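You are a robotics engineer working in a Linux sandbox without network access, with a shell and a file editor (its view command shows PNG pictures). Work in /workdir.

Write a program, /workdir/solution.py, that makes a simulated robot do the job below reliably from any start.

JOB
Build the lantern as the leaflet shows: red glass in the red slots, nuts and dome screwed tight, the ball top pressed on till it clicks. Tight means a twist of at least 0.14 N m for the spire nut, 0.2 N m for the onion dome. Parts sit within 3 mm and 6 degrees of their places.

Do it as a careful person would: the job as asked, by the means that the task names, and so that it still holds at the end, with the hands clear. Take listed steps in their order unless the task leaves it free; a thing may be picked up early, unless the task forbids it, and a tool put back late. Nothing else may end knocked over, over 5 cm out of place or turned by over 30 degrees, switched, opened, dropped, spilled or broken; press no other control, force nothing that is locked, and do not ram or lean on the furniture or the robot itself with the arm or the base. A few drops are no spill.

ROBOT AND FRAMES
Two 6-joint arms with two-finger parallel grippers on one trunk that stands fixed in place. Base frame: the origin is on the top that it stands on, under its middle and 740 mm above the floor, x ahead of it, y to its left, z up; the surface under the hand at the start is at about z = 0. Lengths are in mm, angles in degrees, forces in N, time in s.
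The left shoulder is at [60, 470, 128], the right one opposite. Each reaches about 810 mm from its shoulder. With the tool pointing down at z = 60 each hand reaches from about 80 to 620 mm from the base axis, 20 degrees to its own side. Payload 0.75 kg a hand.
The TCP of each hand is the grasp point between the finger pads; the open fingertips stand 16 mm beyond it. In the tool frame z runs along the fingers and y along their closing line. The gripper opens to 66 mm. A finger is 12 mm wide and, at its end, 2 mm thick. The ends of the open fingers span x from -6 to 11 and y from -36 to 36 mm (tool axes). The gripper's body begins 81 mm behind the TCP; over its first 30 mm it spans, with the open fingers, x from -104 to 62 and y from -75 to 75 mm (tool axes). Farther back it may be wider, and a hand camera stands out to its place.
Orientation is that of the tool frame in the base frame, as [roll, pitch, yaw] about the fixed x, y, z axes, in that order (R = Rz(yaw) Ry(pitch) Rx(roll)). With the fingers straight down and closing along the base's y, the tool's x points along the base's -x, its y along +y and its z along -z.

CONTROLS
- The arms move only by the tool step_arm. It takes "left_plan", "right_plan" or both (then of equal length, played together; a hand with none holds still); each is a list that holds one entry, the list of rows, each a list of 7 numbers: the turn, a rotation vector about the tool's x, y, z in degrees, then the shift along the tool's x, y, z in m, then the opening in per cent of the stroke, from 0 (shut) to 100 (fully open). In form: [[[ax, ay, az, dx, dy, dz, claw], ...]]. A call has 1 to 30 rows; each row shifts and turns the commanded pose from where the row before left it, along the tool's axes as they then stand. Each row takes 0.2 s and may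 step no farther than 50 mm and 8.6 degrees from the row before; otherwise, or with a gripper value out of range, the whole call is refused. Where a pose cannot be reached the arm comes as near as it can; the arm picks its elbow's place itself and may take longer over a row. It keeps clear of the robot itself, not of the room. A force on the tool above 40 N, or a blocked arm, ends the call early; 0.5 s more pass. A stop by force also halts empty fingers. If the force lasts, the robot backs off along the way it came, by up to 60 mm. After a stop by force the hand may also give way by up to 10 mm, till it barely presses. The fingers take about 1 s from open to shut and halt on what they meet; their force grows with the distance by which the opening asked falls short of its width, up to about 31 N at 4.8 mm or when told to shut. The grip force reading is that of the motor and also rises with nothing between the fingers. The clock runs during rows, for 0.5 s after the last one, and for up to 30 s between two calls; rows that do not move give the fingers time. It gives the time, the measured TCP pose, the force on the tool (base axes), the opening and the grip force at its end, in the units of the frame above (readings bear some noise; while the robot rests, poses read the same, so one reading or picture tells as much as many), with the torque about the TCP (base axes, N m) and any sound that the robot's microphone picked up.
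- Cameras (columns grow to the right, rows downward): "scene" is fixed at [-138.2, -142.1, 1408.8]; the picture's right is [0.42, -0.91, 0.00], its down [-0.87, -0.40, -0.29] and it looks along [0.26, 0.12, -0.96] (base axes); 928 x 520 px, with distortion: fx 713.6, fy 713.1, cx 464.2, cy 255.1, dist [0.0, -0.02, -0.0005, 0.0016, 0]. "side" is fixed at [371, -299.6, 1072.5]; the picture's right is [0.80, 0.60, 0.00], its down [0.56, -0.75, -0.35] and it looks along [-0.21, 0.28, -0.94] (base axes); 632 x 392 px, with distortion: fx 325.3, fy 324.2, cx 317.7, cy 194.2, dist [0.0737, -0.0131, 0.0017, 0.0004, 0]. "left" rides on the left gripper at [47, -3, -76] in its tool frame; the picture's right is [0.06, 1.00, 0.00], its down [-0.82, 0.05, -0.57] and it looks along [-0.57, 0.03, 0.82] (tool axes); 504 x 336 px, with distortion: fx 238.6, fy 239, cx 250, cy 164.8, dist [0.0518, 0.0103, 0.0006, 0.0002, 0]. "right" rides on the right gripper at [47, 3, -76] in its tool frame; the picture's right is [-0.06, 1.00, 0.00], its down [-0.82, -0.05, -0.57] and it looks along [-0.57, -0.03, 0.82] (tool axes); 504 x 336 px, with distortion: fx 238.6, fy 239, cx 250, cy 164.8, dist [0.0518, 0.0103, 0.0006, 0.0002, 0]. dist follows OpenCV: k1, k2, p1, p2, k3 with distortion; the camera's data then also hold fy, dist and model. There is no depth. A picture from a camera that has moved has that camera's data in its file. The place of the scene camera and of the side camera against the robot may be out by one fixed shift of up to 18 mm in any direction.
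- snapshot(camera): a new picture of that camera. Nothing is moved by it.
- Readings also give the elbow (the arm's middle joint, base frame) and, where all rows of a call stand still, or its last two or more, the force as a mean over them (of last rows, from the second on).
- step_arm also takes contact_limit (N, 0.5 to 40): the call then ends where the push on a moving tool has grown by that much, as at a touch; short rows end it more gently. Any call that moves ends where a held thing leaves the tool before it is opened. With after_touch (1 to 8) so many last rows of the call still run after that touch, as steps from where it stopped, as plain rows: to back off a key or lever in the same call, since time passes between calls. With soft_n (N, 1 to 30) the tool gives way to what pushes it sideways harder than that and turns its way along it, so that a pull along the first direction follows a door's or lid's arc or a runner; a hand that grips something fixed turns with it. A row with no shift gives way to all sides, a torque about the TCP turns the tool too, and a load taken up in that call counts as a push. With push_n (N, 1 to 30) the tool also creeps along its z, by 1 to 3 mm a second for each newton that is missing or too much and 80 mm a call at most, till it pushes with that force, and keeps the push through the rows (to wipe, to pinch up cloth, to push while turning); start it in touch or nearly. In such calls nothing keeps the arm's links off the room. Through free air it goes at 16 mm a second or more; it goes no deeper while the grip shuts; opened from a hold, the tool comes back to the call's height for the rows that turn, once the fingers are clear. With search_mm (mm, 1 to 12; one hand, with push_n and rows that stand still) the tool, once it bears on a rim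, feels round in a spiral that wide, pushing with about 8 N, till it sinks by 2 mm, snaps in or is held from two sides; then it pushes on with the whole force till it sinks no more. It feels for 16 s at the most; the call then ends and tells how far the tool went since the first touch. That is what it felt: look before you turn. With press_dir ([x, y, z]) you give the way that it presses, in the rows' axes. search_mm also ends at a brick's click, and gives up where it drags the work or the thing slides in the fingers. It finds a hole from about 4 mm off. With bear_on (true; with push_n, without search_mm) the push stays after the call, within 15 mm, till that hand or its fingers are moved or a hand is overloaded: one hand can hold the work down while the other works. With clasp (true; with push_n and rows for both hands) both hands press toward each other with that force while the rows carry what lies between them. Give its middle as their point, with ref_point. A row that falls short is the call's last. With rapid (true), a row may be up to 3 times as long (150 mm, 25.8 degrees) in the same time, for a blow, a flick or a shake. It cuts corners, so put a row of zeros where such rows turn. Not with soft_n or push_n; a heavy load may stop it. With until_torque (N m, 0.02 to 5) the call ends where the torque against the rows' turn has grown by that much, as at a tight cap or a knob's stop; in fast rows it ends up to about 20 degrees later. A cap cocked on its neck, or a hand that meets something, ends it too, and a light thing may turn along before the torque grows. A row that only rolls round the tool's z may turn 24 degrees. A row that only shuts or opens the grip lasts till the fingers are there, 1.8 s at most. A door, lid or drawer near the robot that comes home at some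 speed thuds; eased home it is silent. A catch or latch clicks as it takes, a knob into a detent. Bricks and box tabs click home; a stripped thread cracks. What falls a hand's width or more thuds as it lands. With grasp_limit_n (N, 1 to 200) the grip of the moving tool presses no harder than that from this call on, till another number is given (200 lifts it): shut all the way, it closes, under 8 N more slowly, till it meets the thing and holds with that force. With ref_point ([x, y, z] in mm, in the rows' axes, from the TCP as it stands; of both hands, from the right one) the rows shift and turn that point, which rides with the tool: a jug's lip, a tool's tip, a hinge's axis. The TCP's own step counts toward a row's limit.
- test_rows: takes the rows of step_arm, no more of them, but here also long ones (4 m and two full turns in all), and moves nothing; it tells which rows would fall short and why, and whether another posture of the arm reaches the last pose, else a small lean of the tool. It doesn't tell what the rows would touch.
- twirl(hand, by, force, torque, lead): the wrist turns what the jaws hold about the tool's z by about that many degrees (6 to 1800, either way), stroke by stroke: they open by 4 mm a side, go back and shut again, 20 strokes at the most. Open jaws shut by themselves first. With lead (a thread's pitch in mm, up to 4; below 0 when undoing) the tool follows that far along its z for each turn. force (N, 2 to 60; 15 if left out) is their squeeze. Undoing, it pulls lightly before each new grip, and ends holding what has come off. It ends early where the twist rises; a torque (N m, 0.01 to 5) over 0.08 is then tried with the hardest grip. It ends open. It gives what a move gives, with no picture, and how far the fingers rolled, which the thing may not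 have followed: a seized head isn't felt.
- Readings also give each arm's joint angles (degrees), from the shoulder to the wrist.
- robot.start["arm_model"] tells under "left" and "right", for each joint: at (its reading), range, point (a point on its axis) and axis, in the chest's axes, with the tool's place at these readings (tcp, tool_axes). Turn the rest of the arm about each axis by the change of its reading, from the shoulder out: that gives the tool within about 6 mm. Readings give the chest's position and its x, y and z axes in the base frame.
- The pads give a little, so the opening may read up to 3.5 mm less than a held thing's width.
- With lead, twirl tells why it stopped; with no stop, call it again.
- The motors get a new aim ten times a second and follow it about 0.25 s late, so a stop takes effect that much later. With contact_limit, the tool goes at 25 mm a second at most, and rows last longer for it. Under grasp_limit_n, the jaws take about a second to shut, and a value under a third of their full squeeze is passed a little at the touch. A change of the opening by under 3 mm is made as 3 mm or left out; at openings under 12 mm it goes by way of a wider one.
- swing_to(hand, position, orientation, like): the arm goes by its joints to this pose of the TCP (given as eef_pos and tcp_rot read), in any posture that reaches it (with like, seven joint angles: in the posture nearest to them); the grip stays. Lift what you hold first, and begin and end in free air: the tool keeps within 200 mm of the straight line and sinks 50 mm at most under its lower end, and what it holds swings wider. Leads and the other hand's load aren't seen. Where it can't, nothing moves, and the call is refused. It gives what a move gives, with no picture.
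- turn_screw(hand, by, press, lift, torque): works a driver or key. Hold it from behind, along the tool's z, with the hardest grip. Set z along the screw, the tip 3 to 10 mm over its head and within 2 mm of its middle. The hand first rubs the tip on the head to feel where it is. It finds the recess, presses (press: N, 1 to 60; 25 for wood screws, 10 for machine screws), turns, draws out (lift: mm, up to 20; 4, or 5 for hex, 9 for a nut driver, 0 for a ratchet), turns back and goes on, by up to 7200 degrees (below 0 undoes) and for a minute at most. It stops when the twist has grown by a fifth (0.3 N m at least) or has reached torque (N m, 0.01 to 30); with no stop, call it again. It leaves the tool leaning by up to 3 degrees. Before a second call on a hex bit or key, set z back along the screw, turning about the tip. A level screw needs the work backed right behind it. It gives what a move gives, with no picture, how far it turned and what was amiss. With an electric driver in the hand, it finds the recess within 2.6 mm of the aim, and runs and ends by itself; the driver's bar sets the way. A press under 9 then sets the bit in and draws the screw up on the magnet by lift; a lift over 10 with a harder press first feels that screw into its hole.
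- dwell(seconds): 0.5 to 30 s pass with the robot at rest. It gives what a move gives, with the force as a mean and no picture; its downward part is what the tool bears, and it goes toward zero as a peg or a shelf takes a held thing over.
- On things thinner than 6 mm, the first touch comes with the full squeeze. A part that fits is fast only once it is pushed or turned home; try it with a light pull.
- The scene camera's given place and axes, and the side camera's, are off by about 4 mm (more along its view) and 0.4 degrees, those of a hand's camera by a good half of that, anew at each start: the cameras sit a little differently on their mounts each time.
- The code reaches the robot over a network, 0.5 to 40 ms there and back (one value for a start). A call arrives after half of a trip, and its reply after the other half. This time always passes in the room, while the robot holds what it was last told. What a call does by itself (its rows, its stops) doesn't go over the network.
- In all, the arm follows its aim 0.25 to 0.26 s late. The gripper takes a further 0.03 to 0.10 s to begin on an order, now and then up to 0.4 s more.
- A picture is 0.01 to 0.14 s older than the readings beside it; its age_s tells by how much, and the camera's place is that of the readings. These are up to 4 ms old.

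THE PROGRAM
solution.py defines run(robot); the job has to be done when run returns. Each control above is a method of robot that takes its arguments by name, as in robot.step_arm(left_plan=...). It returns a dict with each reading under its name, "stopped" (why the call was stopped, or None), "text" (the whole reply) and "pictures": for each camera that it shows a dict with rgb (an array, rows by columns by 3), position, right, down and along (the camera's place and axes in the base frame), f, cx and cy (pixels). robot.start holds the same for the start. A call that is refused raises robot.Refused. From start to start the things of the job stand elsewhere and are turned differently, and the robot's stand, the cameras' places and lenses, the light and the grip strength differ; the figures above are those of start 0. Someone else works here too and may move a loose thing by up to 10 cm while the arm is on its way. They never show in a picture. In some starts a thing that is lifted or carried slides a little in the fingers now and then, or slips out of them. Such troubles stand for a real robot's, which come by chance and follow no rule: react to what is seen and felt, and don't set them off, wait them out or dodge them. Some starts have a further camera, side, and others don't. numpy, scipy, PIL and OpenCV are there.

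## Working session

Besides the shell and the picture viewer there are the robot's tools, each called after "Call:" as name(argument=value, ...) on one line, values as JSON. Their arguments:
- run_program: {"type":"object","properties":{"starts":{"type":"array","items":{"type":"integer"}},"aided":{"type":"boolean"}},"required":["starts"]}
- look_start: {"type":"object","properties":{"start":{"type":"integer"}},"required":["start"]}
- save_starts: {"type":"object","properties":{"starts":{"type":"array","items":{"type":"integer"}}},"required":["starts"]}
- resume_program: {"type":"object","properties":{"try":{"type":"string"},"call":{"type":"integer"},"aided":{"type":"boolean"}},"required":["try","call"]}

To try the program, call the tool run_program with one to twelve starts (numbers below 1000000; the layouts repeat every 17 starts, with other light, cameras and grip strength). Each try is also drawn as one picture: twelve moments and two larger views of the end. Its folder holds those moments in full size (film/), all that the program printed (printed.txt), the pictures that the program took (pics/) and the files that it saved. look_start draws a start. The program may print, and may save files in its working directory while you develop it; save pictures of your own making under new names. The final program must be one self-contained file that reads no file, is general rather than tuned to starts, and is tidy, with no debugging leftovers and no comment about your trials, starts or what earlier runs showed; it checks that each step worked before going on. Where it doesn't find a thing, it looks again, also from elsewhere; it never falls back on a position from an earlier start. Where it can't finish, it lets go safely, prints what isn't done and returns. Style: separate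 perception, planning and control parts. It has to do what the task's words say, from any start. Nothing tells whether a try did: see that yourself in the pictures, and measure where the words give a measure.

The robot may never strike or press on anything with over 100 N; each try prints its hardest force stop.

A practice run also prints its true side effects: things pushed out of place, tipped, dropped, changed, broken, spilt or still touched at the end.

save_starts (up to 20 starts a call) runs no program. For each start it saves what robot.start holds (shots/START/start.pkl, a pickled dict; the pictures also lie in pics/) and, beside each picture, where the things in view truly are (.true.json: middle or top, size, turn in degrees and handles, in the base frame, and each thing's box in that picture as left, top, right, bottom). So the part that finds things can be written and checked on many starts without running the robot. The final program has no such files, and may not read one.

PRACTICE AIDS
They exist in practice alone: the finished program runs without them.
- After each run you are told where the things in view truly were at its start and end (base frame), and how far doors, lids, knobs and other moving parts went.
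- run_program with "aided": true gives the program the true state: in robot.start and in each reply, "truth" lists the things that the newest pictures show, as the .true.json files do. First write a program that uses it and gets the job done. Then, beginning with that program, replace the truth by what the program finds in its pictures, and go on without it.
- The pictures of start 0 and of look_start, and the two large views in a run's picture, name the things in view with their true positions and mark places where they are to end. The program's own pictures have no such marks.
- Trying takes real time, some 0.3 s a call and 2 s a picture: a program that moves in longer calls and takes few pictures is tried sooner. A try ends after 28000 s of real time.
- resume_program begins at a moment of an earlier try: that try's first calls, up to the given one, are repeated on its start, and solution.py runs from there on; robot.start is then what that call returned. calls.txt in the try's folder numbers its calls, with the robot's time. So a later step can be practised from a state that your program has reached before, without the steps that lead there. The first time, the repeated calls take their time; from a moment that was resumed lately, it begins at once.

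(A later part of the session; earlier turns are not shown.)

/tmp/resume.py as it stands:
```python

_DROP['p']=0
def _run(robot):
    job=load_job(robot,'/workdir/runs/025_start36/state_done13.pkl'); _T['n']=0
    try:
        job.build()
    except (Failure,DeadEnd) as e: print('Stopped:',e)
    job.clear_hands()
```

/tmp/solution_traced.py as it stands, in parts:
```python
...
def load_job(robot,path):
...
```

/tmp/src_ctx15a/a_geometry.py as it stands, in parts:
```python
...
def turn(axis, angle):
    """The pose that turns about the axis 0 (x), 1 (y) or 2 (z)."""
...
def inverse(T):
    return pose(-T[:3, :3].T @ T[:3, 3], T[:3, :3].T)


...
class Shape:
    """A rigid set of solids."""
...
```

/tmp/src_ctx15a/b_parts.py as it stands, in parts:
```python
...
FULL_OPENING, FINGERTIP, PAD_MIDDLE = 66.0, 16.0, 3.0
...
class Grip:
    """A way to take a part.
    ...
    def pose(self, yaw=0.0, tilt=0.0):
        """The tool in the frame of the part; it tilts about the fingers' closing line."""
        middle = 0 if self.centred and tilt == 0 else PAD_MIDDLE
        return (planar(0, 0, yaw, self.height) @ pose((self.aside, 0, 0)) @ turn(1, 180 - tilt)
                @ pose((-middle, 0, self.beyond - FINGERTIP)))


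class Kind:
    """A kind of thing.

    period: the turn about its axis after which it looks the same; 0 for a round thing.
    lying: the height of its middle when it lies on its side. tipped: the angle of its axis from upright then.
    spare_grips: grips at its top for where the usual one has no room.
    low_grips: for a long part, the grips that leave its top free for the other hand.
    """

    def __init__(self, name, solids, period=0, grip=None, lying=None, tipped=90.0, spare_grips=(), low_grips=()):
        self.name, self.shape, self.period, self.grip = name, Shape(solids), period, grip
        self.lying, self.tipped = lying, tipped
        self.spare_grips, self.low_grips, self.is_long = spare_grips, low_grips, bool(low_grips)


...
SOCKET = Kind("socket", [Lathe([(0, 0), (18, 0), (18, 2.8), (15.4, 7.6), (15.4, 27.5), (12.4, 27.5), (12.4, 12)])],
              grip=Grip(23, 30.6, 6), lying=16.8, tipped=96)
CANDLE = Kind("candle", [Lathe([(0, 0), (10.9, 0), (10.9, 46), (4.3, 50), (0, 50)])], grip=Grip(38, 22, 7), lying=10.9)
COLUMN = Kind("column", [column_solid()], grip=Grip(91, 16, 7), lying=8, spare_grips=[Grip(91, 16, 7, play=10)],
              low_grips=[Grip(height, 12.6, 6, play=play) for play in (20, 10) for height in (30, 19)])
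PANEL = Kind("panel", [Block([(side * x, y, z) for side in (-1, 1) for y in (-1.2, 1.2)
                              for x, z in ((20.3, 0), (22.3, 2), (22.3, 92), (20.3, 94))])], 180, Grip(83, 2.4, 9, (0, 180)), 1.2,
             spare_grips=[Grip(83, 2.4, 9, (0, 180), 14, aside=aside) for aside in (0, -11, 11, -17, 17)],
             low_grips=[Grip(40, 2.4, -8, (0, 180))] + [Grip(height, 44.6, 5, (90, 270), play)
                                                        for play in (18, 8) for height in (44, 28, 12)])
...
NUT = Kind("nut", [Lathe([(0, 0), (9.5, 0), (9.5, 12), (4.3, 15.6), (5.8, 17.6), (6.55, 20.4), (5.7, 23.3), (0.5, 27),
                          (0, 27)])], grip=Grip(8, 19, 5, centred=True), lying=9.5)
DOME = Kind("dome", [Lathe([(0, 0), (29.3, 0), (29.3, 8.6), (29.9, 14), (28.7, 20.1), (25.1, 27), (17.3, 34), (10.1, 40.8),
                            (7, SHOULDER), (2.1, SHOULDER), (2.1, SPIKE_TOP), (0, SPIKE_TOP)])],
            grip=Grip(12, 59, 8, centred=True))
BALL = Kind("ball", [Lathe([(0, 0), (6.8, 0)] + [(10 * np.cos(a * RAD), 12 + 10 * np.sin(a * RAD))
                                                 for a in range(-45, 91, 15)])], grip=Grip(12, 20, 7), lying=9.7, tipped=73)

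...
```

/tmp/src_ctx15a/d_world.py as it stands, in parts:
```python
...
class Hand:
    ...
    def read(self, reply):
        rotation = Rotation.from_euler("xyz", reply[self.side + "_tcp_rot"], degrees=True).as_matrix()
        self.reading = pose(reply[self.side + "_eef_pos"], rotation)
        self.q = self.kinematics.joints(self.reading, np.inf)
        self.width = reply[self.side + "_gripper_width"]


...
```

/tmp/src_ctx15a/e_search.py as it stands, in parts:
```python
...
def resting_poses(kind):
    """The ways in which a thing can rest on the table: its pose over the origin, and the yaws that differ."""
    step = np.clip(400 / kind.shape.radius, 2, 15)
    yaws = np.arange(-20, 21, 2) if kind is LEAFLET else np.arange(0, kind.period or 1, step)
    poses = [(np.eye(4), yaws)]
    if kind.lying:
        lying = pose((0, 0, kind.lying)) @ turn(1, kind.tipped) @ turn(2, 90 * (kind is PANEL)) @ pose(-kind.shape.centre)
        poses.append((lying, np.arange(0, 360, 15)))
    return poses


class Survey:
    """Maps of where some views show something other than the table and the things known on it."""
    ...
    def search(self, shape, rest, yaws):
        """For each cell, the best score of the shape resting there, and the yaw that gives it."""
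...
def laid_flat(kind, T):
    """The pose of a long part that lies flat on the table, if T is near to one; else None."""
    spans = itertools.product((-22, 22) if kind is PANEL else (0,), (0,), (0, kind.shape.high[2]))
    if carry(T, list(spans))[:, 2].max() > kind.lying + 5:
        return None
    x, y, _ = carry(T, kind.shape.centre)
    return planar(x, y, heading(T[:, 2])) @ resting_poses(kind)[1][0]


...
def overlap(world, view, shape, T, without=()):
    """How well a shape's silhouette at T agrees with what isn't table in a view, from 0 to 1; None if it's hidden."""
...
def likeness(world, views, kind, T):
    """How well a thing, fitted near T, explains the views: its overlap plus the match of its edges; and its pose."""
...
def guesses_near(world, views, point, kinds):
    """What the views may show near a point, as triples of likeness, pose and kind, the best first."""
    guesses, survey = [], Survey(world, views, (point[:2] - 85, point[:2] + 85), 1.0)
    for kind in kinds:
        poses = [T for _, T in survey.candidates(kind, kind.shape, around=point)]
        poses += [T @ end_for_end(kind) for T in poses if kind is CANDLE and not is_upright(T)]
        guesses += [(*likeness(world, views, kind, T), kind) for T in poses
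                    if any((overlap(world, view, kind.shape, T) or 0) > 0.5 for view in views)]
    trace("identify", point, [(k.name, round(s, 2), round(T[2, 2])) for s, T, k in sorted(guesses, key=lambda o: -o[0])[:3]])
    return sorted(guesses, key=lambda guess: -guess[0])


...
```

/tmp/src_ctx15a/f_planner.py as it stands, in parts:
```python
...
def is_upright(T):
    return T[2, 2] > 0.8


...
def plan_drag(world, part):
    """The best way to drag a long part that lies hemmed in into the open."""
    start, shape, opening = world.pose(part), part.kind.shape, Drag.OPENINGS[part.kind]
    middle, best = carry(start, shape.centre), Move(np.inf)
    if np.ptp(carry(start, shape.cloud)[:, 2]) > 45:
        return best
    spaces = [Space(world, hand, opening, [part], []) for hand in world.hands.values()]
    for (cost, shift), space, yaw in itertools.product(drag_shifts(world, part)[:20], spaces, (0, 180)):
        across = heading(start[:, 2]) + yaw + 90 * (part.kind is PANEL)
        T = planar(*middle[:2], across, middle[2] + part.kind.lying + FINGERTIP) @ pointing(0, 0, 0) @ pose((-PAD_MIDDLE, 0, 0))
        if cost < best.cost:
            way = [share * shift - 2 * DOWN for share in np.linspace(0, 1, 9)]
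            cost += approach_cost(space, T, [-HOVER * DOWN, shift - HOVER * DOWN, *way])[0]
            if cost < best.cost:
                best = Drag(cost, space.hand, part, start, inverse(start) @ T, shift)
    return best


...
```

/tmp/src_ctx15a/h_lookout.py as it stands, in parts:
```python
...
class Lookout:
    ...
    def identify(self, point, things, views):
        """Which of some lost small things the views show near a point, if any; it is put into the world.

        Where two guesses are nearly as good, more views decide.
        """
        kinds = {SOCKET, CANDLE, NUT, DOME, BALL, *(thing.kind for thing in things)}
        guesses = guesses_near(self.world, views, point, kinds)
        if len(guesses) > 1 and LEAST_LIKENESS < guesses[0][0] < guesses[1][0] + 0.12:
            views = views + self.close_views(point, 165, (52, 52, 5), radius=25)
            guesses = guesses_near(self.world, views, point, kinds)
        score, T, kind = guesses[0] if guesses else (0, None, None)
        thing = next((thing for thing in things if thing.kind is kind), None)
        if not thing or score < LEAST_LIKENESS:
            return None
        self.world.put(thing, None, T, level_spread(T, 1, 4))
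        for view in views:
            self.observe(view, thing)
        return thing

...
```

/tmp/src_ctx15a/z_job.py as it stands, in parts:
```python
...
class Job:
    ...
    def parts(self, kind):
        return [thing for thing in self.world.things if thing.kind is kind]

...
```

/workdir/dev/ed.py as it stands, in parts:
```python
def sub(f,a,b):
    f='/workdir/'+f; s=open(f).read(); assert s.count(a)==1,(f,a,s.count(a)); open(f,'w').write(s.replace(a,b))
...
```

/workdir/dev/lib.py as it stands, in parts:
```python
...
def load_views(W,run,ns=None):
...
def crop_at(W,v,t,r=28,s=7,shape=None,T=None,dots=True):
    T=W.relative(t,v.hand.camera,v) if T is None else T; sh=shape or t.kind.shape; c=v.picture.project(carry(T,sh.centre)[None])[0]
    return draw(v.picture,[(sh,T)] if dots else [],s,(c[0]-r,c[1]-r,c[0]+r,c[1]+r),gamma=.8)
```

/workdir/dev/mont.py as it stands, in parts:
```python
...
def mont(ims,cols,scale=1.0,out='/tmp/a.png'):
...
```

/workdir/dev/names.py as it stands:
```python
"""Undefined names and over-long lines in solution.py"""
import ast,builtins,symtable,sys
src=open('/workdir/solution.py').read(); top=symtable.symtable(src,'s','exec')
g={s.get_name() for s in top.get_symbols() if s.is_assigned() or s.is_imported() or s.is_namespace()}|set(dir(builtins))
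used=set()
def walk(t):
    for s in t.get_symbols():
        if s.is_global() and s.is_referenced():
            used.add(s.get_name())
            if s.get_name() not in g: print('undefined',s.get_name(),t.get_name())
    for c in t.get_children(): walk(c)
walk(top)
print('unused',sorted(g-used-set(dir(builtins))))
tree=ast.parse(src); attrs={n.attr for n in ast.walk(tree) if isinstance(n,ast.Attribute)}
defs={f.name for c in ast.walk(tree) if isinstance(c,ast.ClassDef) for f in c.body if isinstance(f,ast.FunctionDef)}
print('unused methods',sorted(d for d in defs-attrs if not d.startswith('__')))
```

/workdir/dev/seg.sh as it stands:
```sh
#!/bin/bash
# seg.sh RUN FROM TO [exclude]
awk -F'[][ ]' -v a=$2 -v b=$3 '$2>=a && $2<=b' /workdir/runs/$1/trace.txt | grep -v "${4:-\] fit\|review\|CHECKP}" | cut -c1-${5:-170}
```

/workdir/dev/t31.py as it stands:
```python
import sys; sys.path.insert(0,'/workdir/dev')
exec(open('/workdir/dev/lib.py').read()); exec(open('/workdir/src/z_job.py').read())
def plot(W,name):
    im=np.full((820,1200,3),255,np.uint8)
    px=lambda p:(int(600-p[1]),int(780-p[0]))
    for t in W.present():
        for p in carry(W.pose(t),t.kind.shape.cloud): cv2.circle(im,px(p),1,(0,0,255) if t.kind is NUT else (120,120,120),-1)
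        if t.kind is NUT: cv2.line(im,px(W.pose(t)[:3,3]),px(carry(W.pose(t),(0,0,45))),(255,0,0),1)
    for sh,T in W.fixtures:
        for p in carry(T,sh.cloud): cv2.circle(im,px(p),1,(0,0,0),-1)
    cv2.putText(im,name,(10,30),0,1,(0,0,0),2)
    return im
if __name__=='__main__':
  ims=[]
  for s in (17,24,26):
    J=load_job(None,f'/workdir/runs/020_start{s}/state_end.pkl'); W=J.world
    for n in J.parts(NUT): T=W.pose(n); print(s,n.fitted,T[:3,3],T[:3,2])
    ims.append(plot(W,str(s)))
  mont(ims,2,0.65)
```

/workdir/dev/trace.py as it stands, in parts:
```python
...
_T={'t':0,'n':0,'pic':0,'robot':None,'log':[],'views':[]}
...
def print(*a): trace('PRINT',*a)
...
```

```bash
cd /workdir; export OMP_NUM_THREADS=1 OPENBLAS_NUM_THREADS=1; cat > /tmp/e.py <<'E'
exec(open('/workdir/dev/ed.py').read())
sub('src/b_parts.py','''    lying: the height of its middle when it lies on its side. tipped: the angle of its axis from upright then.
''','''    lying: the ways in which it can lie, as pairs of its middle's height and its axis's angle from upright.
''')
sub('src/b_parts.py','''grip=None, lying=None, tipped=90.0, spare_grips=(), low_grips=()):
        self.name, self.shape, self.period, self.grip = name, Shape(solids), period, grip
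        self.lying, self.tipped = lying, tipped
''','''grip=None, lying=(), spare_grips=(), low_grips=()):
        self.name, self.shape, self.period, self.grip, self.lying = name, Shape(solids), period, grip, lying
''')
sub('src/b_parts.py','lying=16.8, tipped=96)','lying=[(16.8, 96)])')
sub('src/b_parts.py','grip=Grip(38, 22, 7), lying=10.9)','grip=Grip(38, 22, 7),\n              lying=[(10.9, 90)])')
sub('src/b_parts.py','lying=8, spare','lying=[(8, 90)], spare')
sub('src/b_parts.py','''(20.3, 94))])], 180, Grip(83, 2.4, 9, (0, 180)), 1.2,
             spare_grips=[''','''(20.3, 94))])], 180, Grip(83, 2.4, 9, (0, 180)),
             lying=[(1.2, 90)], spare_grips=[''')
sub('src/b_parts.py','centred=True), lying=9.5)','centred=True), lying=[(9.5, 90), (8.7, 108)])')
sub('src/b_parts.py','lying=9.7, tipped=73)','lying=[(9.7, 73)])')
sub('src/e_search.py','''    if kind.lying:
        lying = pose((0, 0, kind.lying)) @ turn(1, kind.tipped) @ turn(2, 90 * (kind is PANEL)) @ pose(-kind.shape.centre)
''','''    for height, angle in kind.lying:
        lying = pose((0, 0, height)) @ turn(1, angle) @ turn(2, 90 * (kind is PANEL)) @ pose(-kind.shape.centre)
''')
sub('src/e_search.py','> kind.lying + 5:','> kind.shape.high[1] + 5:')
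sub('src/f_planner.py','middle[2] + part.kind.lying + FINGERTIP)','middle[2] + shape.high[1] + FINGERTIP)')
sub('src/h_lookout.py','''        Where two guesses are nearly as good, more views decide.
        """
        kinds = {SOCKET, CANDLE, NUT, DOME, BALL, *(thing.kind for thing in things)}
''','''        Kinds that aren't lost compete at a handicap. Where two guesses are nearly as good, more views decide.
        """
        kinds = {**dict.fromkeys((SOCKET, CANDLE, NUT, DOME, BALL), 0.1), **{thing.kind: 0.0 for thing in things}}
''')
sub('src/e_search.py','''    """What the views may show near a point, as triples of likeness, pose and kind, the best first."""
    guesses, survey = [], Survey(world, views, (point[:2] - 85, point[:2] + 85), 1.0)
    for kind in kinds:
''','''    """Which kinds, each with a handicap, the views may show near a point: triples of likeness, pose and kind, the best first."""
    guesses, survey = [], Survey(world, views, (point[:2] - 85, point[:2] + 85), 1.0)
    for kind, handicap in kinds.items():
''')
sub('src/e_search.py','''        guesses += [(*likeness(world, views, kind, T), kind) for T in poses
                    if any((overlap(world, view, kind.shape, T) or 0) > 0.5 for view in views)]
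''','''        fitted = [likeness(world, views, kind, T) for T in poses
                  if any((overlap(world, view, kind.shape, T) or 0) > 0.5 for view in views)]
        guesses += [(score - handicap, T, kind) for score, T in fitted]
''')
E
python3 /tmp/e.py; grep -n "PANEL = " -A6 src/b_parts.py; python3 - <<'E'
exec(open('/workdir/dev/t31.py').read().split("\nif __name__")[0])
print(PANEL.shape.high,COLUMN.shape.high)
E
awk 'length>131' src/*.py; cat dev/mkresume.py; cat dev/tiptest.py
```

```text
107:PANEL = Kind("panel", [Block([(side * x, y, z) for side in (-1, 1) for y in (-1.2, 1.2)
108-                              for x, z in ((20.3, 0), (22.3, 2), (22.3, 92), (20.3, 94))])], 180, Grip(83, 2.4, 9, (0, 180)),
109-             lying=[(1.2, 90)], spare_grips=[Grip(83, 2.4, 9, (0, 180), 14, aside=aside) for aside in (0, -11, 11, -17, 17)],
110-             low_grips=[Grip(40, 2.4, -8, (0, 180))] + [Grip(height, 44.6, 5, (90, 270), play)
111-                                                        for play in (18, 8) for height in (44, 28, 12)])
112-ROOF = Kind("roof", roof_solids(), 120, Grip(13, 56.4, 7))
113-NUT = Kind("nut", [Lathe([(0, 0), (9.5, 0), (9.5, 12), (4.3, 15.6), (5.8, 17.6), (6.55, 20.4), (5.7, 23.3), (0.5, 27),
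[22.3  1.2 94. ] [ 8.  8. 96.]
            self.layers[z] = total[..., 0] / np.maximum(total[..., 1], 1) * (1 - free / 2), np.where(total[..., 1] < 0.5, 0.6, free)
        scores = np.array([sum(w * response(self.layer(z)[0], section, yaw) for z, section, w in zip(heights, sections, weights) if w)
        self.planes = np.vstack([np.c_[b.planes[:, :3], b.planes[:, 3] - b.planes[:, :3] @ at - margin] for b, at, margin in blocks])
        trace("sink", height, "reached", self.height_over(part, move), arm.error(lifted(T, height), foot), arm.reply[arm.side + "_force"])
        trace("move", part.kind.name, move.hand.side, move.cost, "tilt", np.arctan2(np.hypot(*move.hold[:2, 2]), -move.hold[2, 2]) / RAD, "grip", move.grip.height, move.grip.width, move.grip.beyond, "direct", move.place is goal, (self.world.pose(move.place.host) @ move.seat)[:3, 3])
"""python3 dev/mkresume.py RUN STATE [python statements for the hook]: builds solution.py to go on from a checkpoint."""
import sys,pickle,subprocess
run,st=sys.argv[1:3]; path=f'/workdir/runs/{run}/state_{st}.pkl'
open('/tmp/resume.py','w').write(f'''
{sys.argv[3] if len(sys.argv)>3 else ""}
def _run(robot):
    job=load_job(robot,{path!r}); _T['n']=0
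    try:
        {sys.argv[4] if len(sys.argv)>4 else "job.build()"}
    except (Failure,DeadEnd) as e: print('Stopped:',e)
    job.clear_hands()
''')
subprocess.run(['python3','dev/build.py','src/z_job.py','dev/state.py','dev/trace.py','dev/drop.py','/tmp/resume.py']); print('call',pickle.load(open(path,'rb'))['n'])

def _tip(job,part,rng):
    W=job.world; h=job.handler
    T0=W.pose(part); spot=free_spots(W,part,Place(None,T0),1)[0]
    move=plan_move(W,part,T0,None,spot); arm=job.lookout.use(h.arm_of(move.hand))
    h.take(arm,part,move)
    sp=Space(W,arm.hand,arm.hand.width)
    for _ in range(200):
        P=spot.rest@turn(2,rng.uniform(0,360))@pose((0,0,rng.uniform(30,45)))@turn(1,rng.choice([-1,1])*rng.uniform(40,50))@pose(-part.kind.shape.centre)
        T=P@turn(2,-heading(W.relative(part,arm.hand)[0,:]))@inverse(W.relative(part,arm.hand)) if 0 else None
        held=W.relative(part,arm.hand)
        T=pose(spot.rest[:3,3]+(0,0,rng.uniform(30,42)))@turn(2,rng.uniform(0,360))@turn(1,180+rng.choice([-1,1])*rng.uniform(40,50))@pose(-carry(held,part.kind.shape.centre))
        if sp.room(T,8)>4 and sp.room(lifted(T,45),8)>4: break
    arm.travel(T); arm.grip(min(arm.hand.width+20,66)); arm.rise(45)
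    W.put(part,None,W.pose(part),np.zeros(6)); trace('DROPPED',part.kind.name)
def _show(job,part,label):
    W=job.world; T=W.pose(part); p=carry(T,part.kind.shape.centre)
    trace(label,part.kind.name,p,'tilt',np.arccos(T[2,2])/RAD,'head',heading(T[:,2]),_truth(part.kind,p))
def _run(robot):
    job=Job(robot); job.survey(); W=job.world; rng=np.random.default_rng(int(abs(W.pose(job.base)[0,3])*10))
    for kind in _KINDS:
        part=job.parts(kind)[0]
        try:
            if not is_upright(W.pose(part)): continue
            _tip(job,part,rng)
            job.lookout.find([W.lose(part)]); _show(job,part,'SEEN'); save_state(job.lookout,f"seen{_T['n']}")
            goal=job.steps()[{SOCKET:0,CANDLE:1,BALL:8}[kind]][1][0] if kind is BALL else free_spots(W,part,Place(None,W.pose(part)),1)[0]
            if kind is BALL: goal=Place(job.base,planar(0,0,0,190),8,stop=1.3)
            job.work_on(part,goal,[],lambda: not part.lost and is_upright(W.pose(part))); part.fitted=False
            job.lookout.find([W.lose(part)]); _show(job,part,'STOOD')
        except (Failure,DeadEnd) as e:
            print('Stopped:',e); job.clear_hands()
            try: job.lookout.find()
            except DeadEnd: break
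    job.clear_hands()
_KINDS=[BALL,CANDLE]*3
```

```bash
cd /workdir; python3 dev/mkresume.py 037_start68 done14 "_DROP['p']=0" "job.build()"; python3 dev/names.py; sed -n '660,672p' runs/037_start68/calls.txt | cut -c1-150
```

```text
call 666
unused ['finger_solids']
unused methods []
660 894.1 s step_arm
661 894.9 s step_arm
662 894.9 s snapshot
663 896.3 s step_arm
664 897.6 s step_arm
665 899.0 s step_arm
666 899.0 s snapshot
667 912.8 s step_arm
668 918.0 s step_arm
669 918.0 s snapshot
670 919.5 s step_arm
671 921.5 s step_arm
672 921.6 s snapshot
```

```bash
cd /workdir; python3 dev/mkresume.py 037_start68 trouble669 "_DROP['p']=0" "job.build()"
```

```text
call 669
```

Call:
resume_program(try="037_start68", call=669)

```text
start 68: the program ran to its end; ended at 1690 s after 581 calls; force stops 0; side effects: none; picture: runs/038_start68/film.png
truly, at the start (base frame, mm): lantern base middle [316.0, 15.0, 63.0], turned 88.0 degrees; candle socket middle [166.0, 47.0, 14.0], turned 5.0 degrees; short candle middle [419.0, -111.0, 29.0], turned 112.0 degrees; lantern column middle [184.0, 370.0, 60.0], turned -110.0 degrees; pierced brass panel middle [288.0, 449.0, 59.0], turned -29.0 degrees; lantern column middle [167.0, 323.0, 60.0], turned -110.0 degrees; red glass panel middle [292.0, 299.0, 59.0], turned -29.0 degrees; lantern column middle [150.0, 276.0, 60.0], turned -110.0 degrees; pierced brass panel middle [289.0, 399.0, 59.0], turned -29.0 degrees; lantern column middle [133.0, 229.0, 60.0], turned -110.0 degrees; red glass panel middle [293.0, 249.0, 59.0], turned -29.0 degrees; lantern column middle [116.0, 182.0, 60.0], turned -110.0 degrees; pierced brass panel middle [291.0, 349.0, 59.0], turned -29.0 degrees;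 lantern column middle [99.0, 135.0, 60.0], turned -110.0 degrees; red glass panel middle [294.0, 200.0, 59.0], turned -29.0 degrees; lantern roof middle [272.0, -191.0, 14.0], turned -112.0 degrees
truly, at the end (base frame, mm): lantern base middle [312.0, 11.0, 63.0], turned 87.0 degrees; candle socket middle [311.0, 11.0, 30.0], turned 34.0 degrees; short candle middle [311.0, 12.0, 57.0], turned 125.0 degrees; lantern column middle [260.0, 45.0, 64.0], turned -172.0 degrees; pierced brass panel middle [286.0, 58.0, 63.0], turned -153.0 degrees; lantern column middle [315.0, 74.0, 64.0], turned -152.0 degrees; red glass panel middle [261.0, 13.0, 63.0], turned -93.0 degrees; lantern column middle [256.0, -16.0, 64.0], turned -104.0 degrees; pierced brass panel middle [283.0, -34.0, 63.0], turned -33.0 degrees; lantern column middle [368.0, 39.0, 64.0], turned -79.0 degrees; red glass panel middle [343.0, 58.0, 63.0], turned -33.0 degrees; lantern column middle [309.0, -51.0, 64.0], turned -153.0 degrees; pierced brass panel middle [365.0, 7.0, 63.0], turned -93.0 degrees; lantern column middle [364.0, -23.0, 64.0], turned -172.0 degrees; red glass panel middle [336.0, -37.0, 63.0], turned -153.0 degrees; lantern roof middle [312.0, 12.0, 126.0], turned -153.0 degrees
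troubles 1 | [580 1686s] CHECKPOINT done20 call 580 | [581 1690s] real 965.73 cpu 109.08 MB 195
```

```bash
cd /workdir; grep "DONE\|TROUBLE\|identify\|\] move\|PRINT\|placed\|snap" runs/038_start68/trace.txt | cut -c1-170
```

```text
[0 0s] move nut right 12.16 tilt 82.00 grip 8 19 5 direct False [ 97.47 -44.99   9.5 ]
[2 928s] PRINT Trouble: the nut is not where it was.
[2 928s] TROUBLE the nut is not where it was [ 294.59 -436.15    8.94] ['take', 'observe_loose'] 
[13 947s] identify [ 295.56 -486.21   10.  ] [('nut', (1.74), 0), ('nut', (1.23), 0), ('ball', (1.15), 0)]
[13 947s] PRINT no arm can bring this nut to that place
[13 947s] move nut right 7.93 tilt 42.00 grip 8 19 5 direct False [110.   -50.     0.33]
[35 994s] placed nut [ 0.54  0.38  0.15  0.06  0.02 -0.02]
[35 994s] move roof right 3.05 tilt 10.00 grip 13 56.40 7 direct True [315.84  14.79 112.38]
[59 1022s] placed roof [ 0.52  0.12 -0.96 -0.2  -0.68  0.01]
[59 1022s] DONE 15 roof [316.03  15.15 126.1 ] 
[59 1022s] move nut left 5.48 tilt 0.00 grip 8 19 5 direct True [370.47  44.53 116.06]
[162 1153s] DONE 16 nut [367.19  51.15 129.8 ] 
[162 1153s] move nut left 4.55 tilt 0.00 grip 8 19 5 direct True [259.57  48.34 116.53]
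[258 1279s] DONE 17 nut [260.18  47.87 128.85] 
[258 1279s] move nut right 13.37 tilt 108.00 grip 8 19 5 direct False [ 313.36 -203.24    9.5 ]
[279 1316s] placed nut [ 0.28 -0.69  0.03 -1.23  0.05 -0.  ]
[279 1316s] move nut right 7.47 tilt 42.00 grip 8 19 5 direct False [ 305.   -200.      0.33]
[302 1345s] placed nut [ 0.46 -1.2   0.06 -0.02 -0.06 -0.01]
[302 1345s] move nut right 4.14 tilt 0.00 grip 8 19 5 direct True [316.28 -44.1  116.42]
[401 1468s] DONE 18 nut [308.76 -51.28 129.08] 
[401 1468s] move dome right 6.40 tilt 0.00 grip 12 59 8 direct False [140. -35.   0.]
[424 1504s] placed dome [ 0.03  0.59  0.21  0.24 -0.05 -0.03]
[424 1504s] move dome left 3.65 tilt 0.00 grip 12 59 8 direct True [312.72  11.2  133.97]
[507 1598s] DONE 19 dome [312.8   12.04 162.14] 
[507 1598s] move ball right 4.74 tilt 20.00 grip 12 20 7 direct True [312.97  12.08 182.14]
[576 1682s] REPLY step_arm heard: snap
[577 1683s] push 16 snap 13.10
[580 1686s] DONE 20 ball [311.98  12.2  194.5 ] 
```

View /workdir/runs/038_start68/film.png

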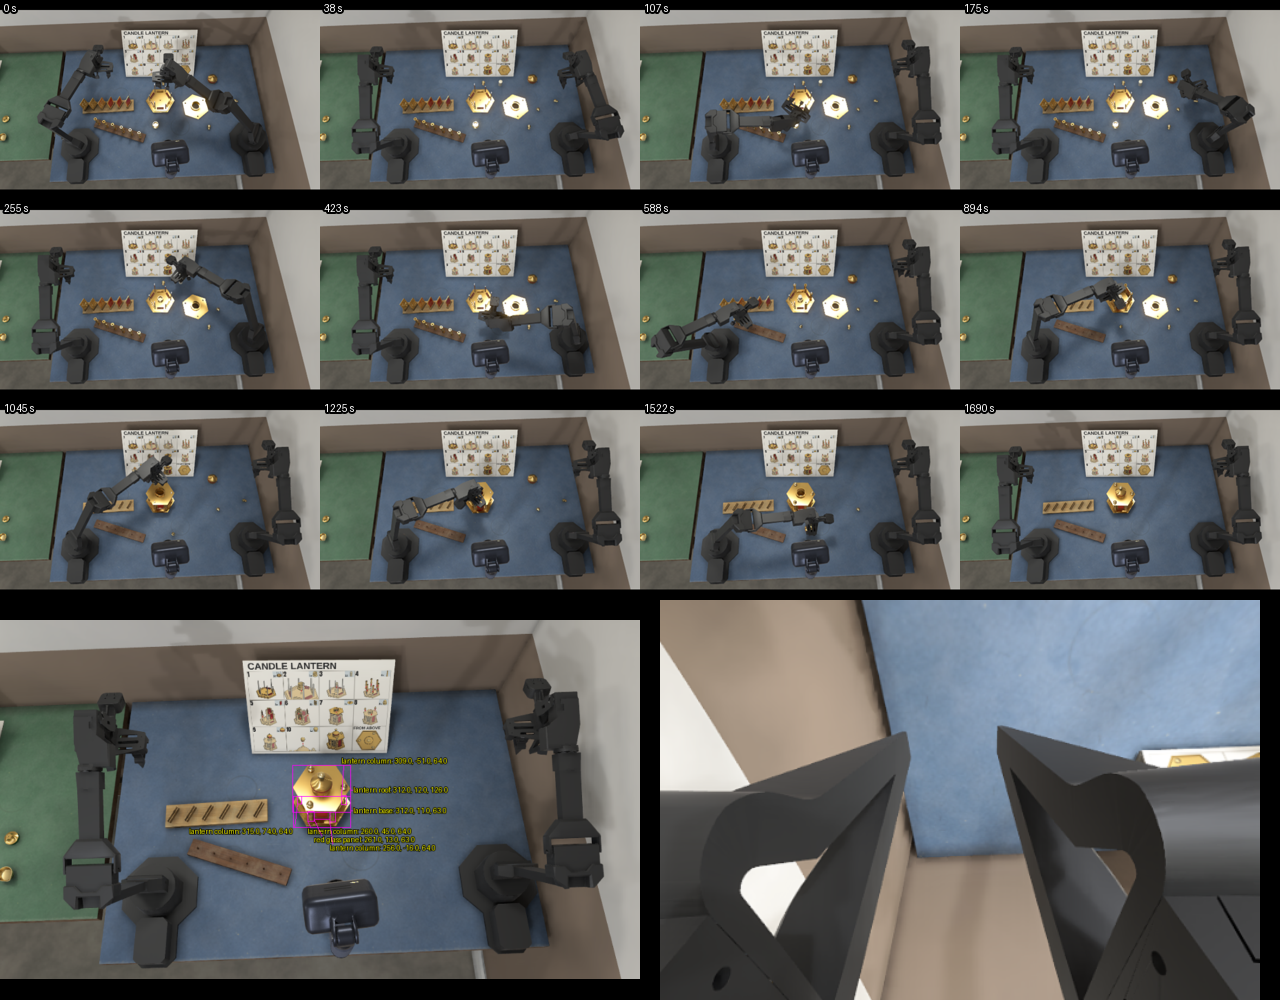

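```bash
cd /workdir; dev/seg.sh 037_start70 372 420 "review\|CHECKP\|settle" | cut -c1-150 | head -50; echo; dev/seg.sh 037_start71 405 450 "review\|CHECKP\|settle" | cut -c1-150 | head -40;  echo; dev/seg.sh 037_start68 160 185 "review\|CHECKP\|settle" | cut -c1-150 | head -30
```

```text
[377 546s] sink 4.00 reached 7.50 [ 0.68 -0.8   3.5  -0.27 -0.19  0.02] [-1.0, 3.6, 2.9]
[378 547s] sink 0.00 reached 2.32 [ 0.23  0.1   2.32 -0.07 -0.08 -0.05] [-0.4, -1.9, 5.2]
[379 547s] sink -2.00 reached 0.23 [ 0.34 -0.2   2.23 -0.07 -0.08 -0.04] [0.7, -4.6, 6.8]
[380 547s] fit 380 base match 0.60 n 306 cost 1.07 d [-0.03 -0.08 -0.33  0.03 -0.    0.06]
[380 547s] across [0.3  0.01 0.36]
[384 551s] fit 384 base match 0.59 n 374 cost 1.09 d [-0.26 -0.16 -0.    0.02  0.02  0.02]
[384 551s] fit 384 panel match 0.45 n 68 cost 1.03 d [ 0.09 -0.18  0.22 -2.3   0.02  0.06]
[384 551s] PRINT Trouble: the panel is not where it was put.
[384 551s] TROUBLE the panel is not where it was put [231.59 -64.56  63.41] ['check_placed'] 
[390 563s] fit 388 panel match 0.82 n 55 cost 2.11 d [ 1.46  0.37 -0.99  0.31  0.18  0.02]
[390 563s] fit 390 panel match 0.75 n 65 cost 4.02 d [ 1.19 -0.93  0.01 -0.35 -0.43 -0.07]
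[390 563s] fit 388 panel match 0.85 n 53 cost 0.08 d [ 0.14  0.18  0.06  0.06 -0.04 -0.01]
[390 563s] fit 390 panel match 0.76 n 65 cost 7.26 d [ 1.48 -0.58  1.23  0.21  0.21 -1.37]
[391 568s] DONE 9 panel [235.32 -65.84  63.65] 
[391 568s] move panel left 3.54 tilt 10.00 grip 83 2.40 9 direct True [316.14 -20.99  16.38]
[393 571s] fit 393 panel rack match 0.68 n 233 cost 0.55 d [ 0.17  0.32 -0.04  0.02  0.05  0.08]
[393 571s] fit 393 panel match 0.72 n 99 cost 1.55 d [ 0.33  0.27  0.33  2.44  0.02 -0.09]
[396 573s] fit 396 panel rack match 0.67 n 293 cost 0.70 d [-0.17  0.12  0.13 -0.04  0.04  0.04]
[396 573s] fit 396 panel match 0.93 n 100 cost 0.84 d [ 0.16  0.17  0.38  0.02 -0.15 -0.05]
[400 577s] gripped panel 1.20 33.30 [3.2, -2.9, 7.4]
[401 578s] lifted 1.20 [374.85 166.97  44.98]
[402 578s] rack after lift 0.67 0.75 256
[406 584s] fit 406 base match 0.47 n 297 cost 3.02 d [ 1.   -0.19  0.23 -0.01 -0.08  0.07]
[406 584s] fit 406 panel match 0.77 n 88 cost 2.67 d [ 0.22 -0.41  0.47  0.11 -0.24  0.13]
[406 584s] held 1.20 [ 0.22 -0.24  0.4   0.06 -0.23  0.1 ]
[409 586s] fit 409 base match 0.52 n 296 cost 1.76 d [ 0.01 -0.19  0.   -0.12 -0.02 -0.07]
[409 586s] fit 409 panel match 0.66 n 59 cost 1.07 d [ 1.29 -0.15  0.42  0.02 -0.6  -0.01]
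[409 586s] held 1.20 [ 1.48 -0.3   0.8   0.07 -0.83  0.09]
[413 590s] sink 4.00 reached 6.32 [ 0.45 -0.16  2.32 -0.27 -0.23  0.09] [4.5, -4.8, 4.5]
[414 591s] sink 0.00 reached 2.54 [ 0.39  0.36  2.54 -0.05 -0.05  0.06] [0.3, 0.1, 3.7]
[415 592s] sink -2.00 reached 1.64 [ 0.6   0.06  3.64 -0.05 -0.05  0.06] [2.6, -3.0, 6.5]
[416 592s] fit 416 base match 0.48 n 209 cost 2.00 d [ 0.   -0.14  0.25 -0.12  0.01  0.03]
[416 592s] across [ 0.03 -0.52  1.44]
[420 596s] fit 420 base match 0.60 n 218 cost 1.04 d [-0.15 -0.22 -0.2  -0.02  0.    0.02]
[420 596s] fit 420 panel match 0.91 n 72 cost 1.40 d [-0.73  0.01  0.93 -0.09 -0.04 -0.2 ]
[420 596s] placed panel [-0.63  0.01  0.89 -0.09 -0.04 -0.12]
[420 596s] DONE 10 panel [315.94 -21.45  64.28] 
[420 596s] move panel left 3.10 tilt 0.00 grip 83 2.40 9 direct True [237.88  30.2   16.35]

[411 579s] sink 4.00 reached 4.06 [ 1.01 -0.61  0.06 -0.14 -0.12 -0.07] [15.3, -24.3, 2.5]
[412 580s] sink -2.00 reached 0.57 [ 1.32 -0.96  2.57 -0.35 -0.3  -0.05] [14.7, -21.6, 7.4]
[413 580s] fit 413 base match 0.57 n 205 cost 4.01 d [ 0.25  0.03 -0.25 -0.16 -0.04 -0.1 ]
[413 580s] across [-0.94 -1.41  0.53]
[417 584s] fit 417 base match 0.65 n 216 cost 8.78 d [ 0.18 -0.86  0.24 -0.1   0.04  0.06]
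[417 584s] fit 417 panel match 0.89 n 68 cost 8.59 d [-0.01 12.43  0.54  7.92  0.03 -0.68] LOOSE
[417 584s] PRINT Trouble: the panel is not where it was put.
[417 584s] TROUBLE the panel is not where it was put [335.36 -59.49  63.75] ['check_placed'] 
[422 596s] fit 420 panel match 0.86 n 60 cost 5.81 d [-2.64 -1.02 -0.1  -0.59  0.15 -0.17]
[422 596s] fit 422 panel match 0.79 n 73 cost 2.12 d [ 0.29  0.32 -0.45  0.42 -0.26 -0.02]
[422 596s] fit 420 panel match 0.88 n 60 cost 1.07 d [-0.47  0.02  0.24 -0.06  0.24 -0.08]
[422 596s] fit 422 panel match 0.80 n 72 cost 2.53 d [ 0.61  0.03  0.21  0.25 -0.38 -0.15]
[423 600s] DONE 10 panel [341.5  -61.72  63.55] 
[423 600s] move panel left 3.56 tilt 0.00 grip 83 2.40 9 direct True [264.08  -7.93  16.5 ]
[425 603s] fit 425 panel rack match 0.77 n 403 cost 0.69 d [-0.23 -0.12 -0.19 -0.06  0.07 -0.09]
[425 603s] fit 425 panel match 0.86 n 107 cost 1.41 d [-0.47  0.02 -0.12  2.46  0.13 -0.12]
[428 606s] fit 428 panel rack match 0.78 n 408 cost 2.79 d [ 0.35  0.02 -0.55 -0.01 -0.   -0.03]
[428 606s] fit 428 panel match 0.86 n 139 cost 0.58 d [ 0.11  0.05 -0.26  0.14 -0.12  0.07]
[431 609s] gripped panel 1.30 32.90 [-1.5, 0.2, 5.4]
[432 610s] lifted 1.30 [408.4  222.28  43.95]
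[433 610s] rack after lift 0.78 0.78 437
[437 616s] fit 437 base match 0.64 n 379 cost 1.49 d [ 0.32 -0.03 -0.82  0.02 -0.07  0.02]
[437 616s] fit 437 panel match 0.76 n 88 cost 0.75 d [-0.61 -0.2   0.37  0.03  0.21  0.09]
[437 616s] held 1.30 [-0.59 -0.12  0.31  0.01  0.21  0.07]
[440 618s] fit 440 base match 0.61 n 330 cost 2.51 d [-0.33 -0.3   0.26 -0.04  0.02  0.07]
[440 618s] fit 440 panel match 0.79 n 58 cost 1.59 d [0.08 0.06 0.66 0.11 0.09 0.11]
[440 618s] held 1.30 [-0.52 -0.06  0.91  0.08  0.3   0.15]
[448 624s] sink 4.00 reached 2.55 [-0.38  0.33 -1.45  0.12 -0.06  0.09] [7.4, -17.2, 3.9]
[449 625s] sink -2.00 reached 0.45 [ 0.   -0.9   2.45 -0.15 -0.19  0.07] [5.0, -10.8, 10.4]
[450 625s] fit 450 base match 0.63 n 262 cost 1.41 d [ 0.11  0.18  0.12 -0.   -0.04  0.13]
[450 625s] across [0.23 0.92 0.4 ]

[165 299s] sink -2 reached -0.67 [-0.95  0.46  1.33  0.18  0.03  0.13] [0.0, 3.2, 5.2]
[168 302s] fit 168 nut match 0.25 n 98 cost 4.87 d [ 0.03  2.01  5.23 -2.98  0.01  0.02]
[168 302s] PRINT Trouble: the nut is not where it was put.
[168 302s] TROUBLE the nut is not where it was put [215.  -50.    9.5] ['check_placed'] 
[175 312s] fit 171 base match 0.74 n 454 cost 0.22 d [ 0.18  0.2   0.17  0.05 -0.03  0.04]
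[175 312s] fit 173 base match 0.66 n 492 cost 2.37 d [-0.49 -0.61 -0.33  0.04  0.06 -0.03]
[175 312s] fit 175 base match 0.78 n 502 cost 0.05 d [ 0.08  0.01 -0.07  0.01  0.    0.01]
[175 312s] fit 171 panel rack match 0.76 n 81 cost 1.12 d [ 0.3  -0.64  0.31 -0.03 -0.04 -0.05]
[175 312s] fit 173 panel rack match 0.71 n 151 cost 2.33 d [ 0.16 -0.16  0.59  0.01  0.06  0.17]
[175 312s] fit 171 roof match 0.87 n 177 cost 0.89 d [ 0.39 -0.15 -0.09 -0.03  0.   -0.09]
[175 312s] fit 173 roof match 0.69 n 179 cost 5.21 d [ 0.66 -0.48 -0.46 -0.02 -0.    0.25]
[175 312s] fit 175 roof match 0.92 n 176 cost 1.33 d [-0.41 -0.26 -0.06  0.02  0.01  0.07]
[175 312s] patches [(0.95, (213.0), (-52.0))]
[179 320s] identify [212.98 -51.58  10.  ] [('ball', (1.16), 0), ('nut', (1.08), 0), ('ball', (1.0), 1)]
[185 330s] identify [212.98 -51.58  10.  ] [('ball', (1.15), 0), ('nut', (1.11), 0), ('ball', (1.01), 1)]
```

```bash
cd /workdir; for d in runs/03[3678]_start*; do grep -B1 "placed nut" $d/trace.txt | grep "nut match" | sed 's/.*nut match \([0-9.]*\).*/\1/' | tr '\n' ' '; done; echo; grep -h "identify" runs/03[3678]_start*/trace.txt | grep -o "\[('[a-z]*', ([0-9.]*), [01])" | tr -d "[(')," | awk '{print $1,$3,$2}' | sort | awk '{k=$1" "$2; a[k]=a[k]" "$3} END{for(k in a) print k, a[k]}' | cut -c1-420
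```

```text
0.37 0.68 0.34 0.78 0.44 0.66 0.36 0.69 0.28 0.76 0.72 0.74 0.66 0.75 0.31 0.69 0.55 0.56 0.68 0.27 0.64 0.59 0.68 0.41 0.63 0.66 0.66 0.38 0.61 0.60 0.73 0.80 0.60 0.59 0.49 0.76 0.68 0.69 0.66 0.34 0.63 0.77 0.37 0.72 0.66 0.54 0.71 0.41 0.73 0.31 0.56 0.52 0.67 0.50 0.45 0.83 0.60 0.68 0.68 0.46 0.63 0.69 0.81 0.76 0.69 0.77 0.41 0.65 0.43 0.67 0.79 0.37 0.76 0.74 0.52 0.63 0.34 0.60 0.27 0.54 0.61 0.65 0.76 0.62 0.81 0.50 0.73 0.65 0.71 0.35 0.77 0.72 0.56 0.41 0.78 0.77 0.52 0.76 0.79 0.44 0.60 0.62 0.74 0.30 0.71 0.62 0.79 0.61 0.68 0.77 0.70 0.37 0.66 0.71 0.65 0.54 0.45 0.71 0.79 0.37 0.71 0.41 0.63 0.55 0.75 0.65 0.67 0.57 0.73 
nut 1  1.57
candle 0  1.56
socket 1  1.51 1.53 1.59 1.6 1.64 1.65 1.66 1.67 1.68 1.69 1.69 1.69 1.7 1.71 1.71 1.71 1.71 1.72 1.72 1.72 1.73 1.73 1.73 1.74 1.74 1.74 1.74 1.75 1.76 1.78
candle 1  1.66 1.7 1.74 1.77 1.77 1.79 1.8 1.8 1.81 1.82 1.82 1.82 1.83 1.84 1.84 1.84 1.85 1.85 1.85 1.85 1.86 1.86 1.88 1.89 1.9 1.9 1.91
dome 1  1.21 1.53 1.57 1.61 1.68 1.68 1.69 1.69 1.7 1.71 1.72 1.72 1.73 1.73 1.75 1.75 1.75 1.75 1.76 1.77 1.77 1.78 1.78 1.79 1.79 1.79 1.8 1.8 1.8 1.8
ball 0  1.1 1.11 1.14 1.15 1.15 1.16 1.16 1.16 1.17 1.19 1.2 1.2 1.21 1.21 1.25 1.31
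ball 1  0.84 1.05 1.1 1.3 1.32 1.36 1.38 1.41 1.42 1.44 1.45 1.45 1.47 1.48 1.48 1.48 1.49 1.51 1.52 1.53 1.54 1.56 1.57 1.58 1.59 1.59 1.59 1.6 1.6 1.6 1.61 1.62 1.63 1.66 1.7 1.73
nut 0  1.14 1.15 1.16 1.17 1.18 1.18 1.19 1.19 1.2 1.2 1.2 1.21 1.21 1.22 1.22 1.23 1.23 1.24 1.25 1.27 1.27 1.28 1.29 1.29 1.29 1.3 1.3 1.31 1.31 1.32 1.32 1.32 1.33 1.33 1.33 1.34 1.34 1.35 1.35 1.35 1.35 1.35 1.36 1.37 1.37 1.37 1.37 1.37 1.38 1.38 1.38 1.39 1.4 1.4 1.4 1.4 1.4 1.4 1.4 1.41 1.41 1.42 1.43 1.44 1.44 1.44 1.45 1.45 1.45 1.45 1.45 1.45 1.46 1.46 1.46 1.46 1.46 1.47 1.47 1.49 1.49 1.49 1.5 1.52 1.52 1
```

```bash
cd /workdir; export OMP_NUM_THREADS=1 OPENBLAS_NUM_THREADS=1; cat > dev/t66.py <<'E'
exec(open('/workdir/dev/t31.py').read().split("\nif __name__")[0])
import re
def trace(*a): pass
for run in sys.argv[1:]:
    J=load_job(None,f'/workdir/runs/{run}/state_found.pkl'); W=J.world
    n_found=_T['n']
    for l in open(f'/workdir/runs/{run}/trace.txt'):
        m=re.match(r"\[(\d+) \d+s\] identify \[([^\]]*)\] \[\('nut', \(([\d.]+)\), 0",l)
        if not m or int(m[1])>n_found: continue
        n=int(m[1]); pt=np.array(m[2].split(),float)
        views=list(load_views(W,run,{n-2,n}).values())
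        nut=min(J.parts(NUT),key=lambda t:np.linalg.norm(W.pose(t)[:2,3]-pt[:2])); nut.lost=True
        out=[]
        for h,a in ((9.5,90),(9.3,96),(9.0,102),(8.7,108),(9,114)):
            NUT.lying=[(h,a)]
            g=[x for x in guesses_near(W,views,pt,{NUT:0}) if not is_upright(x[1])]; out.append(g[0][0] if g else 0)
        nut.lost=False
        print(run,n,m[3],np.array(out),flush=True)
E
(python3 dev/t66.py 037_start6{8,9} 037_start7{0,1,2,3} > /tmp/o1 2>&1 &); python3 dev/t66.py 037_start7{4,5,6,7,8,9} > /tmp/o2 2>&1; sleep 15; cat /tmp/o1 /tmp/o2
```

```text
037_start68 73 1.35 [1.33 1.28 1.15 1.08 1.14]
037_start68 86 1.45 [1.46 1.41 1.25 1.17 1.09]
037_start68 94 1.29 [1.29 1.25 1.16 1.07 1.02]
037_start69 82 1.45 [1.45 1.43 1.22 1.18 1.13]
037_start69 86 1.45 [1.45 1.46 1.33 1.23 1.17]
037_start69 98 1.53 [1.53 1.39 1.27 1.18 1.13]
037_start70 85 1.44 [1.45 1.37 1.34 1.2  1.23]
037_start70 89 1.29 [1.31 1.27 1.14 1.   0.98]
037_start70 94 1.24 [1.25 1.19 1.1  1.01 1.  ]
037_start71 75 1.38 [1.37 1.28 1.12 1.04 1.06]
037_start71 89 1.35 [1.36 1.27 1.16 1.08 1.02]
037_start71 98 1.38 [1.38 1.35 1.28 1.22 1.2 ]
037_start72 79 1.27 [1.28 1.22 1.14 1.1  1.1 ]
037_start72 83 1.4 [1.37 1.28 1.19 1.12 1.08]
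037_start72 91 1.28 [1.28 1.24 1.09 1.05 0.98]
037_start73 79 1.59 [1.58 1.53 1.37 1.3  1.26]
037_start73 87 1.53 [1.53 1.38 1.27 1.19 1.19]
037_start73 109 1.57 [1.57 1.43 1.31 1.26 1.19]
037_start74 75 1.49 [1.48 1.37 1.22 1.18 1.19]
037_start74 83 1.43 [1.42 1.31 1.15 1.06 1.14]
037_start74 99 1.44 [1.45 1.37 1.26 1.2  1.18]
037_start75 74 1.4 [1.38 1.31 1.22 1.18 1.13]
037_start75 79 1.4 [1.41 1.33 1.2  1.08 1.07]
037_start75 95 1.22 [1.22 1.19 1.09 1.07 0.92]
037_start76 80 1.45 [1.45 1.42 1.23 1.12 1.05]
037_start76 96 1.46 [1.48 1.36 1.26 1.15 1.03]
037_start76 100 1.41 [1.41 1.38 1.22 1.12 1.14]
037_start77 76 1.35 [1.35 1.25 1.15 1.12 1.12]
037_start77 84 1.32 [1.3  1.28 1.19 1.14 1.15]
037_start77 97 1.33 [1.33 1.28 1.17 1.12 1.11]
037_start78 75 1.5 [1.47 1.43 1.27 1.23 1.11]
037_start78 79 1.47 [1.47 1.35 1.25 1.21 1.13]
037_start78 83 1.29 [1.3  1.24 1.11 1.05 0.96]
037_start79 78 1.3 [1.29 1.2  1.12 1.07 1.05]
037_start79 82 1.37 [1.38 1.34 1.22 1.16 1.12]
037_start79 90 1.39 [1.4  1.33 1.22 1.   1.01]
```

```bash
cd /workdir; export OMP_NUM_THREADS=1 OPENBLAS_NUM_THREADS=1; cat > dev/t67.py <<'E'
exec(open('/workdir/dev/t31.py').read().split("\nif __name__")[0])
import re
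def trace(*a): pass
ims=[]
for run,n in (('037_start68',94),('037_start70',94),('037_start72',79),('037_start75',95),('037_start79',78)):
    J=load_job(None,f'/workdir/runs/{run}/state_found.pkl'); W=J.world
    l=[l for l in open(f'/workdir/runs/{run}/trace.txt') if l.startswith(f'[{n} ') and 'identify' in l][0]
    pt=np.array(re.search(r"identify \[([^\]]*)\]",l)[1].split(),float)
    views=list(load_views(W,run,{n-2,n}).values())
    nut=min(J.parts(NUT),key=lambda t:np.linalg.norm(W.pose(t)[:2,3]-pt[:2])); nut.lost=True
    out=[]
    for h,a in ((9.5,84),(9.5,87),(9.5,93),(9.5,90)):
        NUT.lying=[(h,a)]
        g=[x for x in guesses_near(W,views,pt,{NUT:0}) if not is_upright(x[1])]; out.append(g[0][0] if g else 0)
    print(run,np.array(out),[round(overlap(W,v,NUT.shape,g[0][1]),2) for v in views],g[0][1][:3,3])
    ims+=[crop_at(W,v,nut,T=inverse(W.pose(v.hand.camera,v))@g[0][1],r=30,s=5) for v in views]
mont(ims[::2]+ims[1::2],5,1)
E
python3 dev/t67.py
```

```text
037_start68 [1.31 1.31 1.31 1.29] [np.float64(0.87), np.float64(0.94)] [ 151.42 -258.1     9.2 ]
037_start70 [1.26 1.29 1.23 1.25] [np.float64(0.8), np.float64(0.86)] [441.99 133.6    9.47]
037_start72 [1.26 1.28 1.25 1.28] [np.float64(0.84), np.float64(0.85)] [ 397.8  -147.69    9.11]
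037_start75 [1.21 1.2  1.21 1.22] [np.float64(0.87), np.float64(0.78)] [ 535.33 -248.97    9.02]
037_start79 [1.22 1.29 1.25 1.29] [np.float64(0.9), np.float64(0.84)] [ 426.09 -222.03    9.3 ]
```

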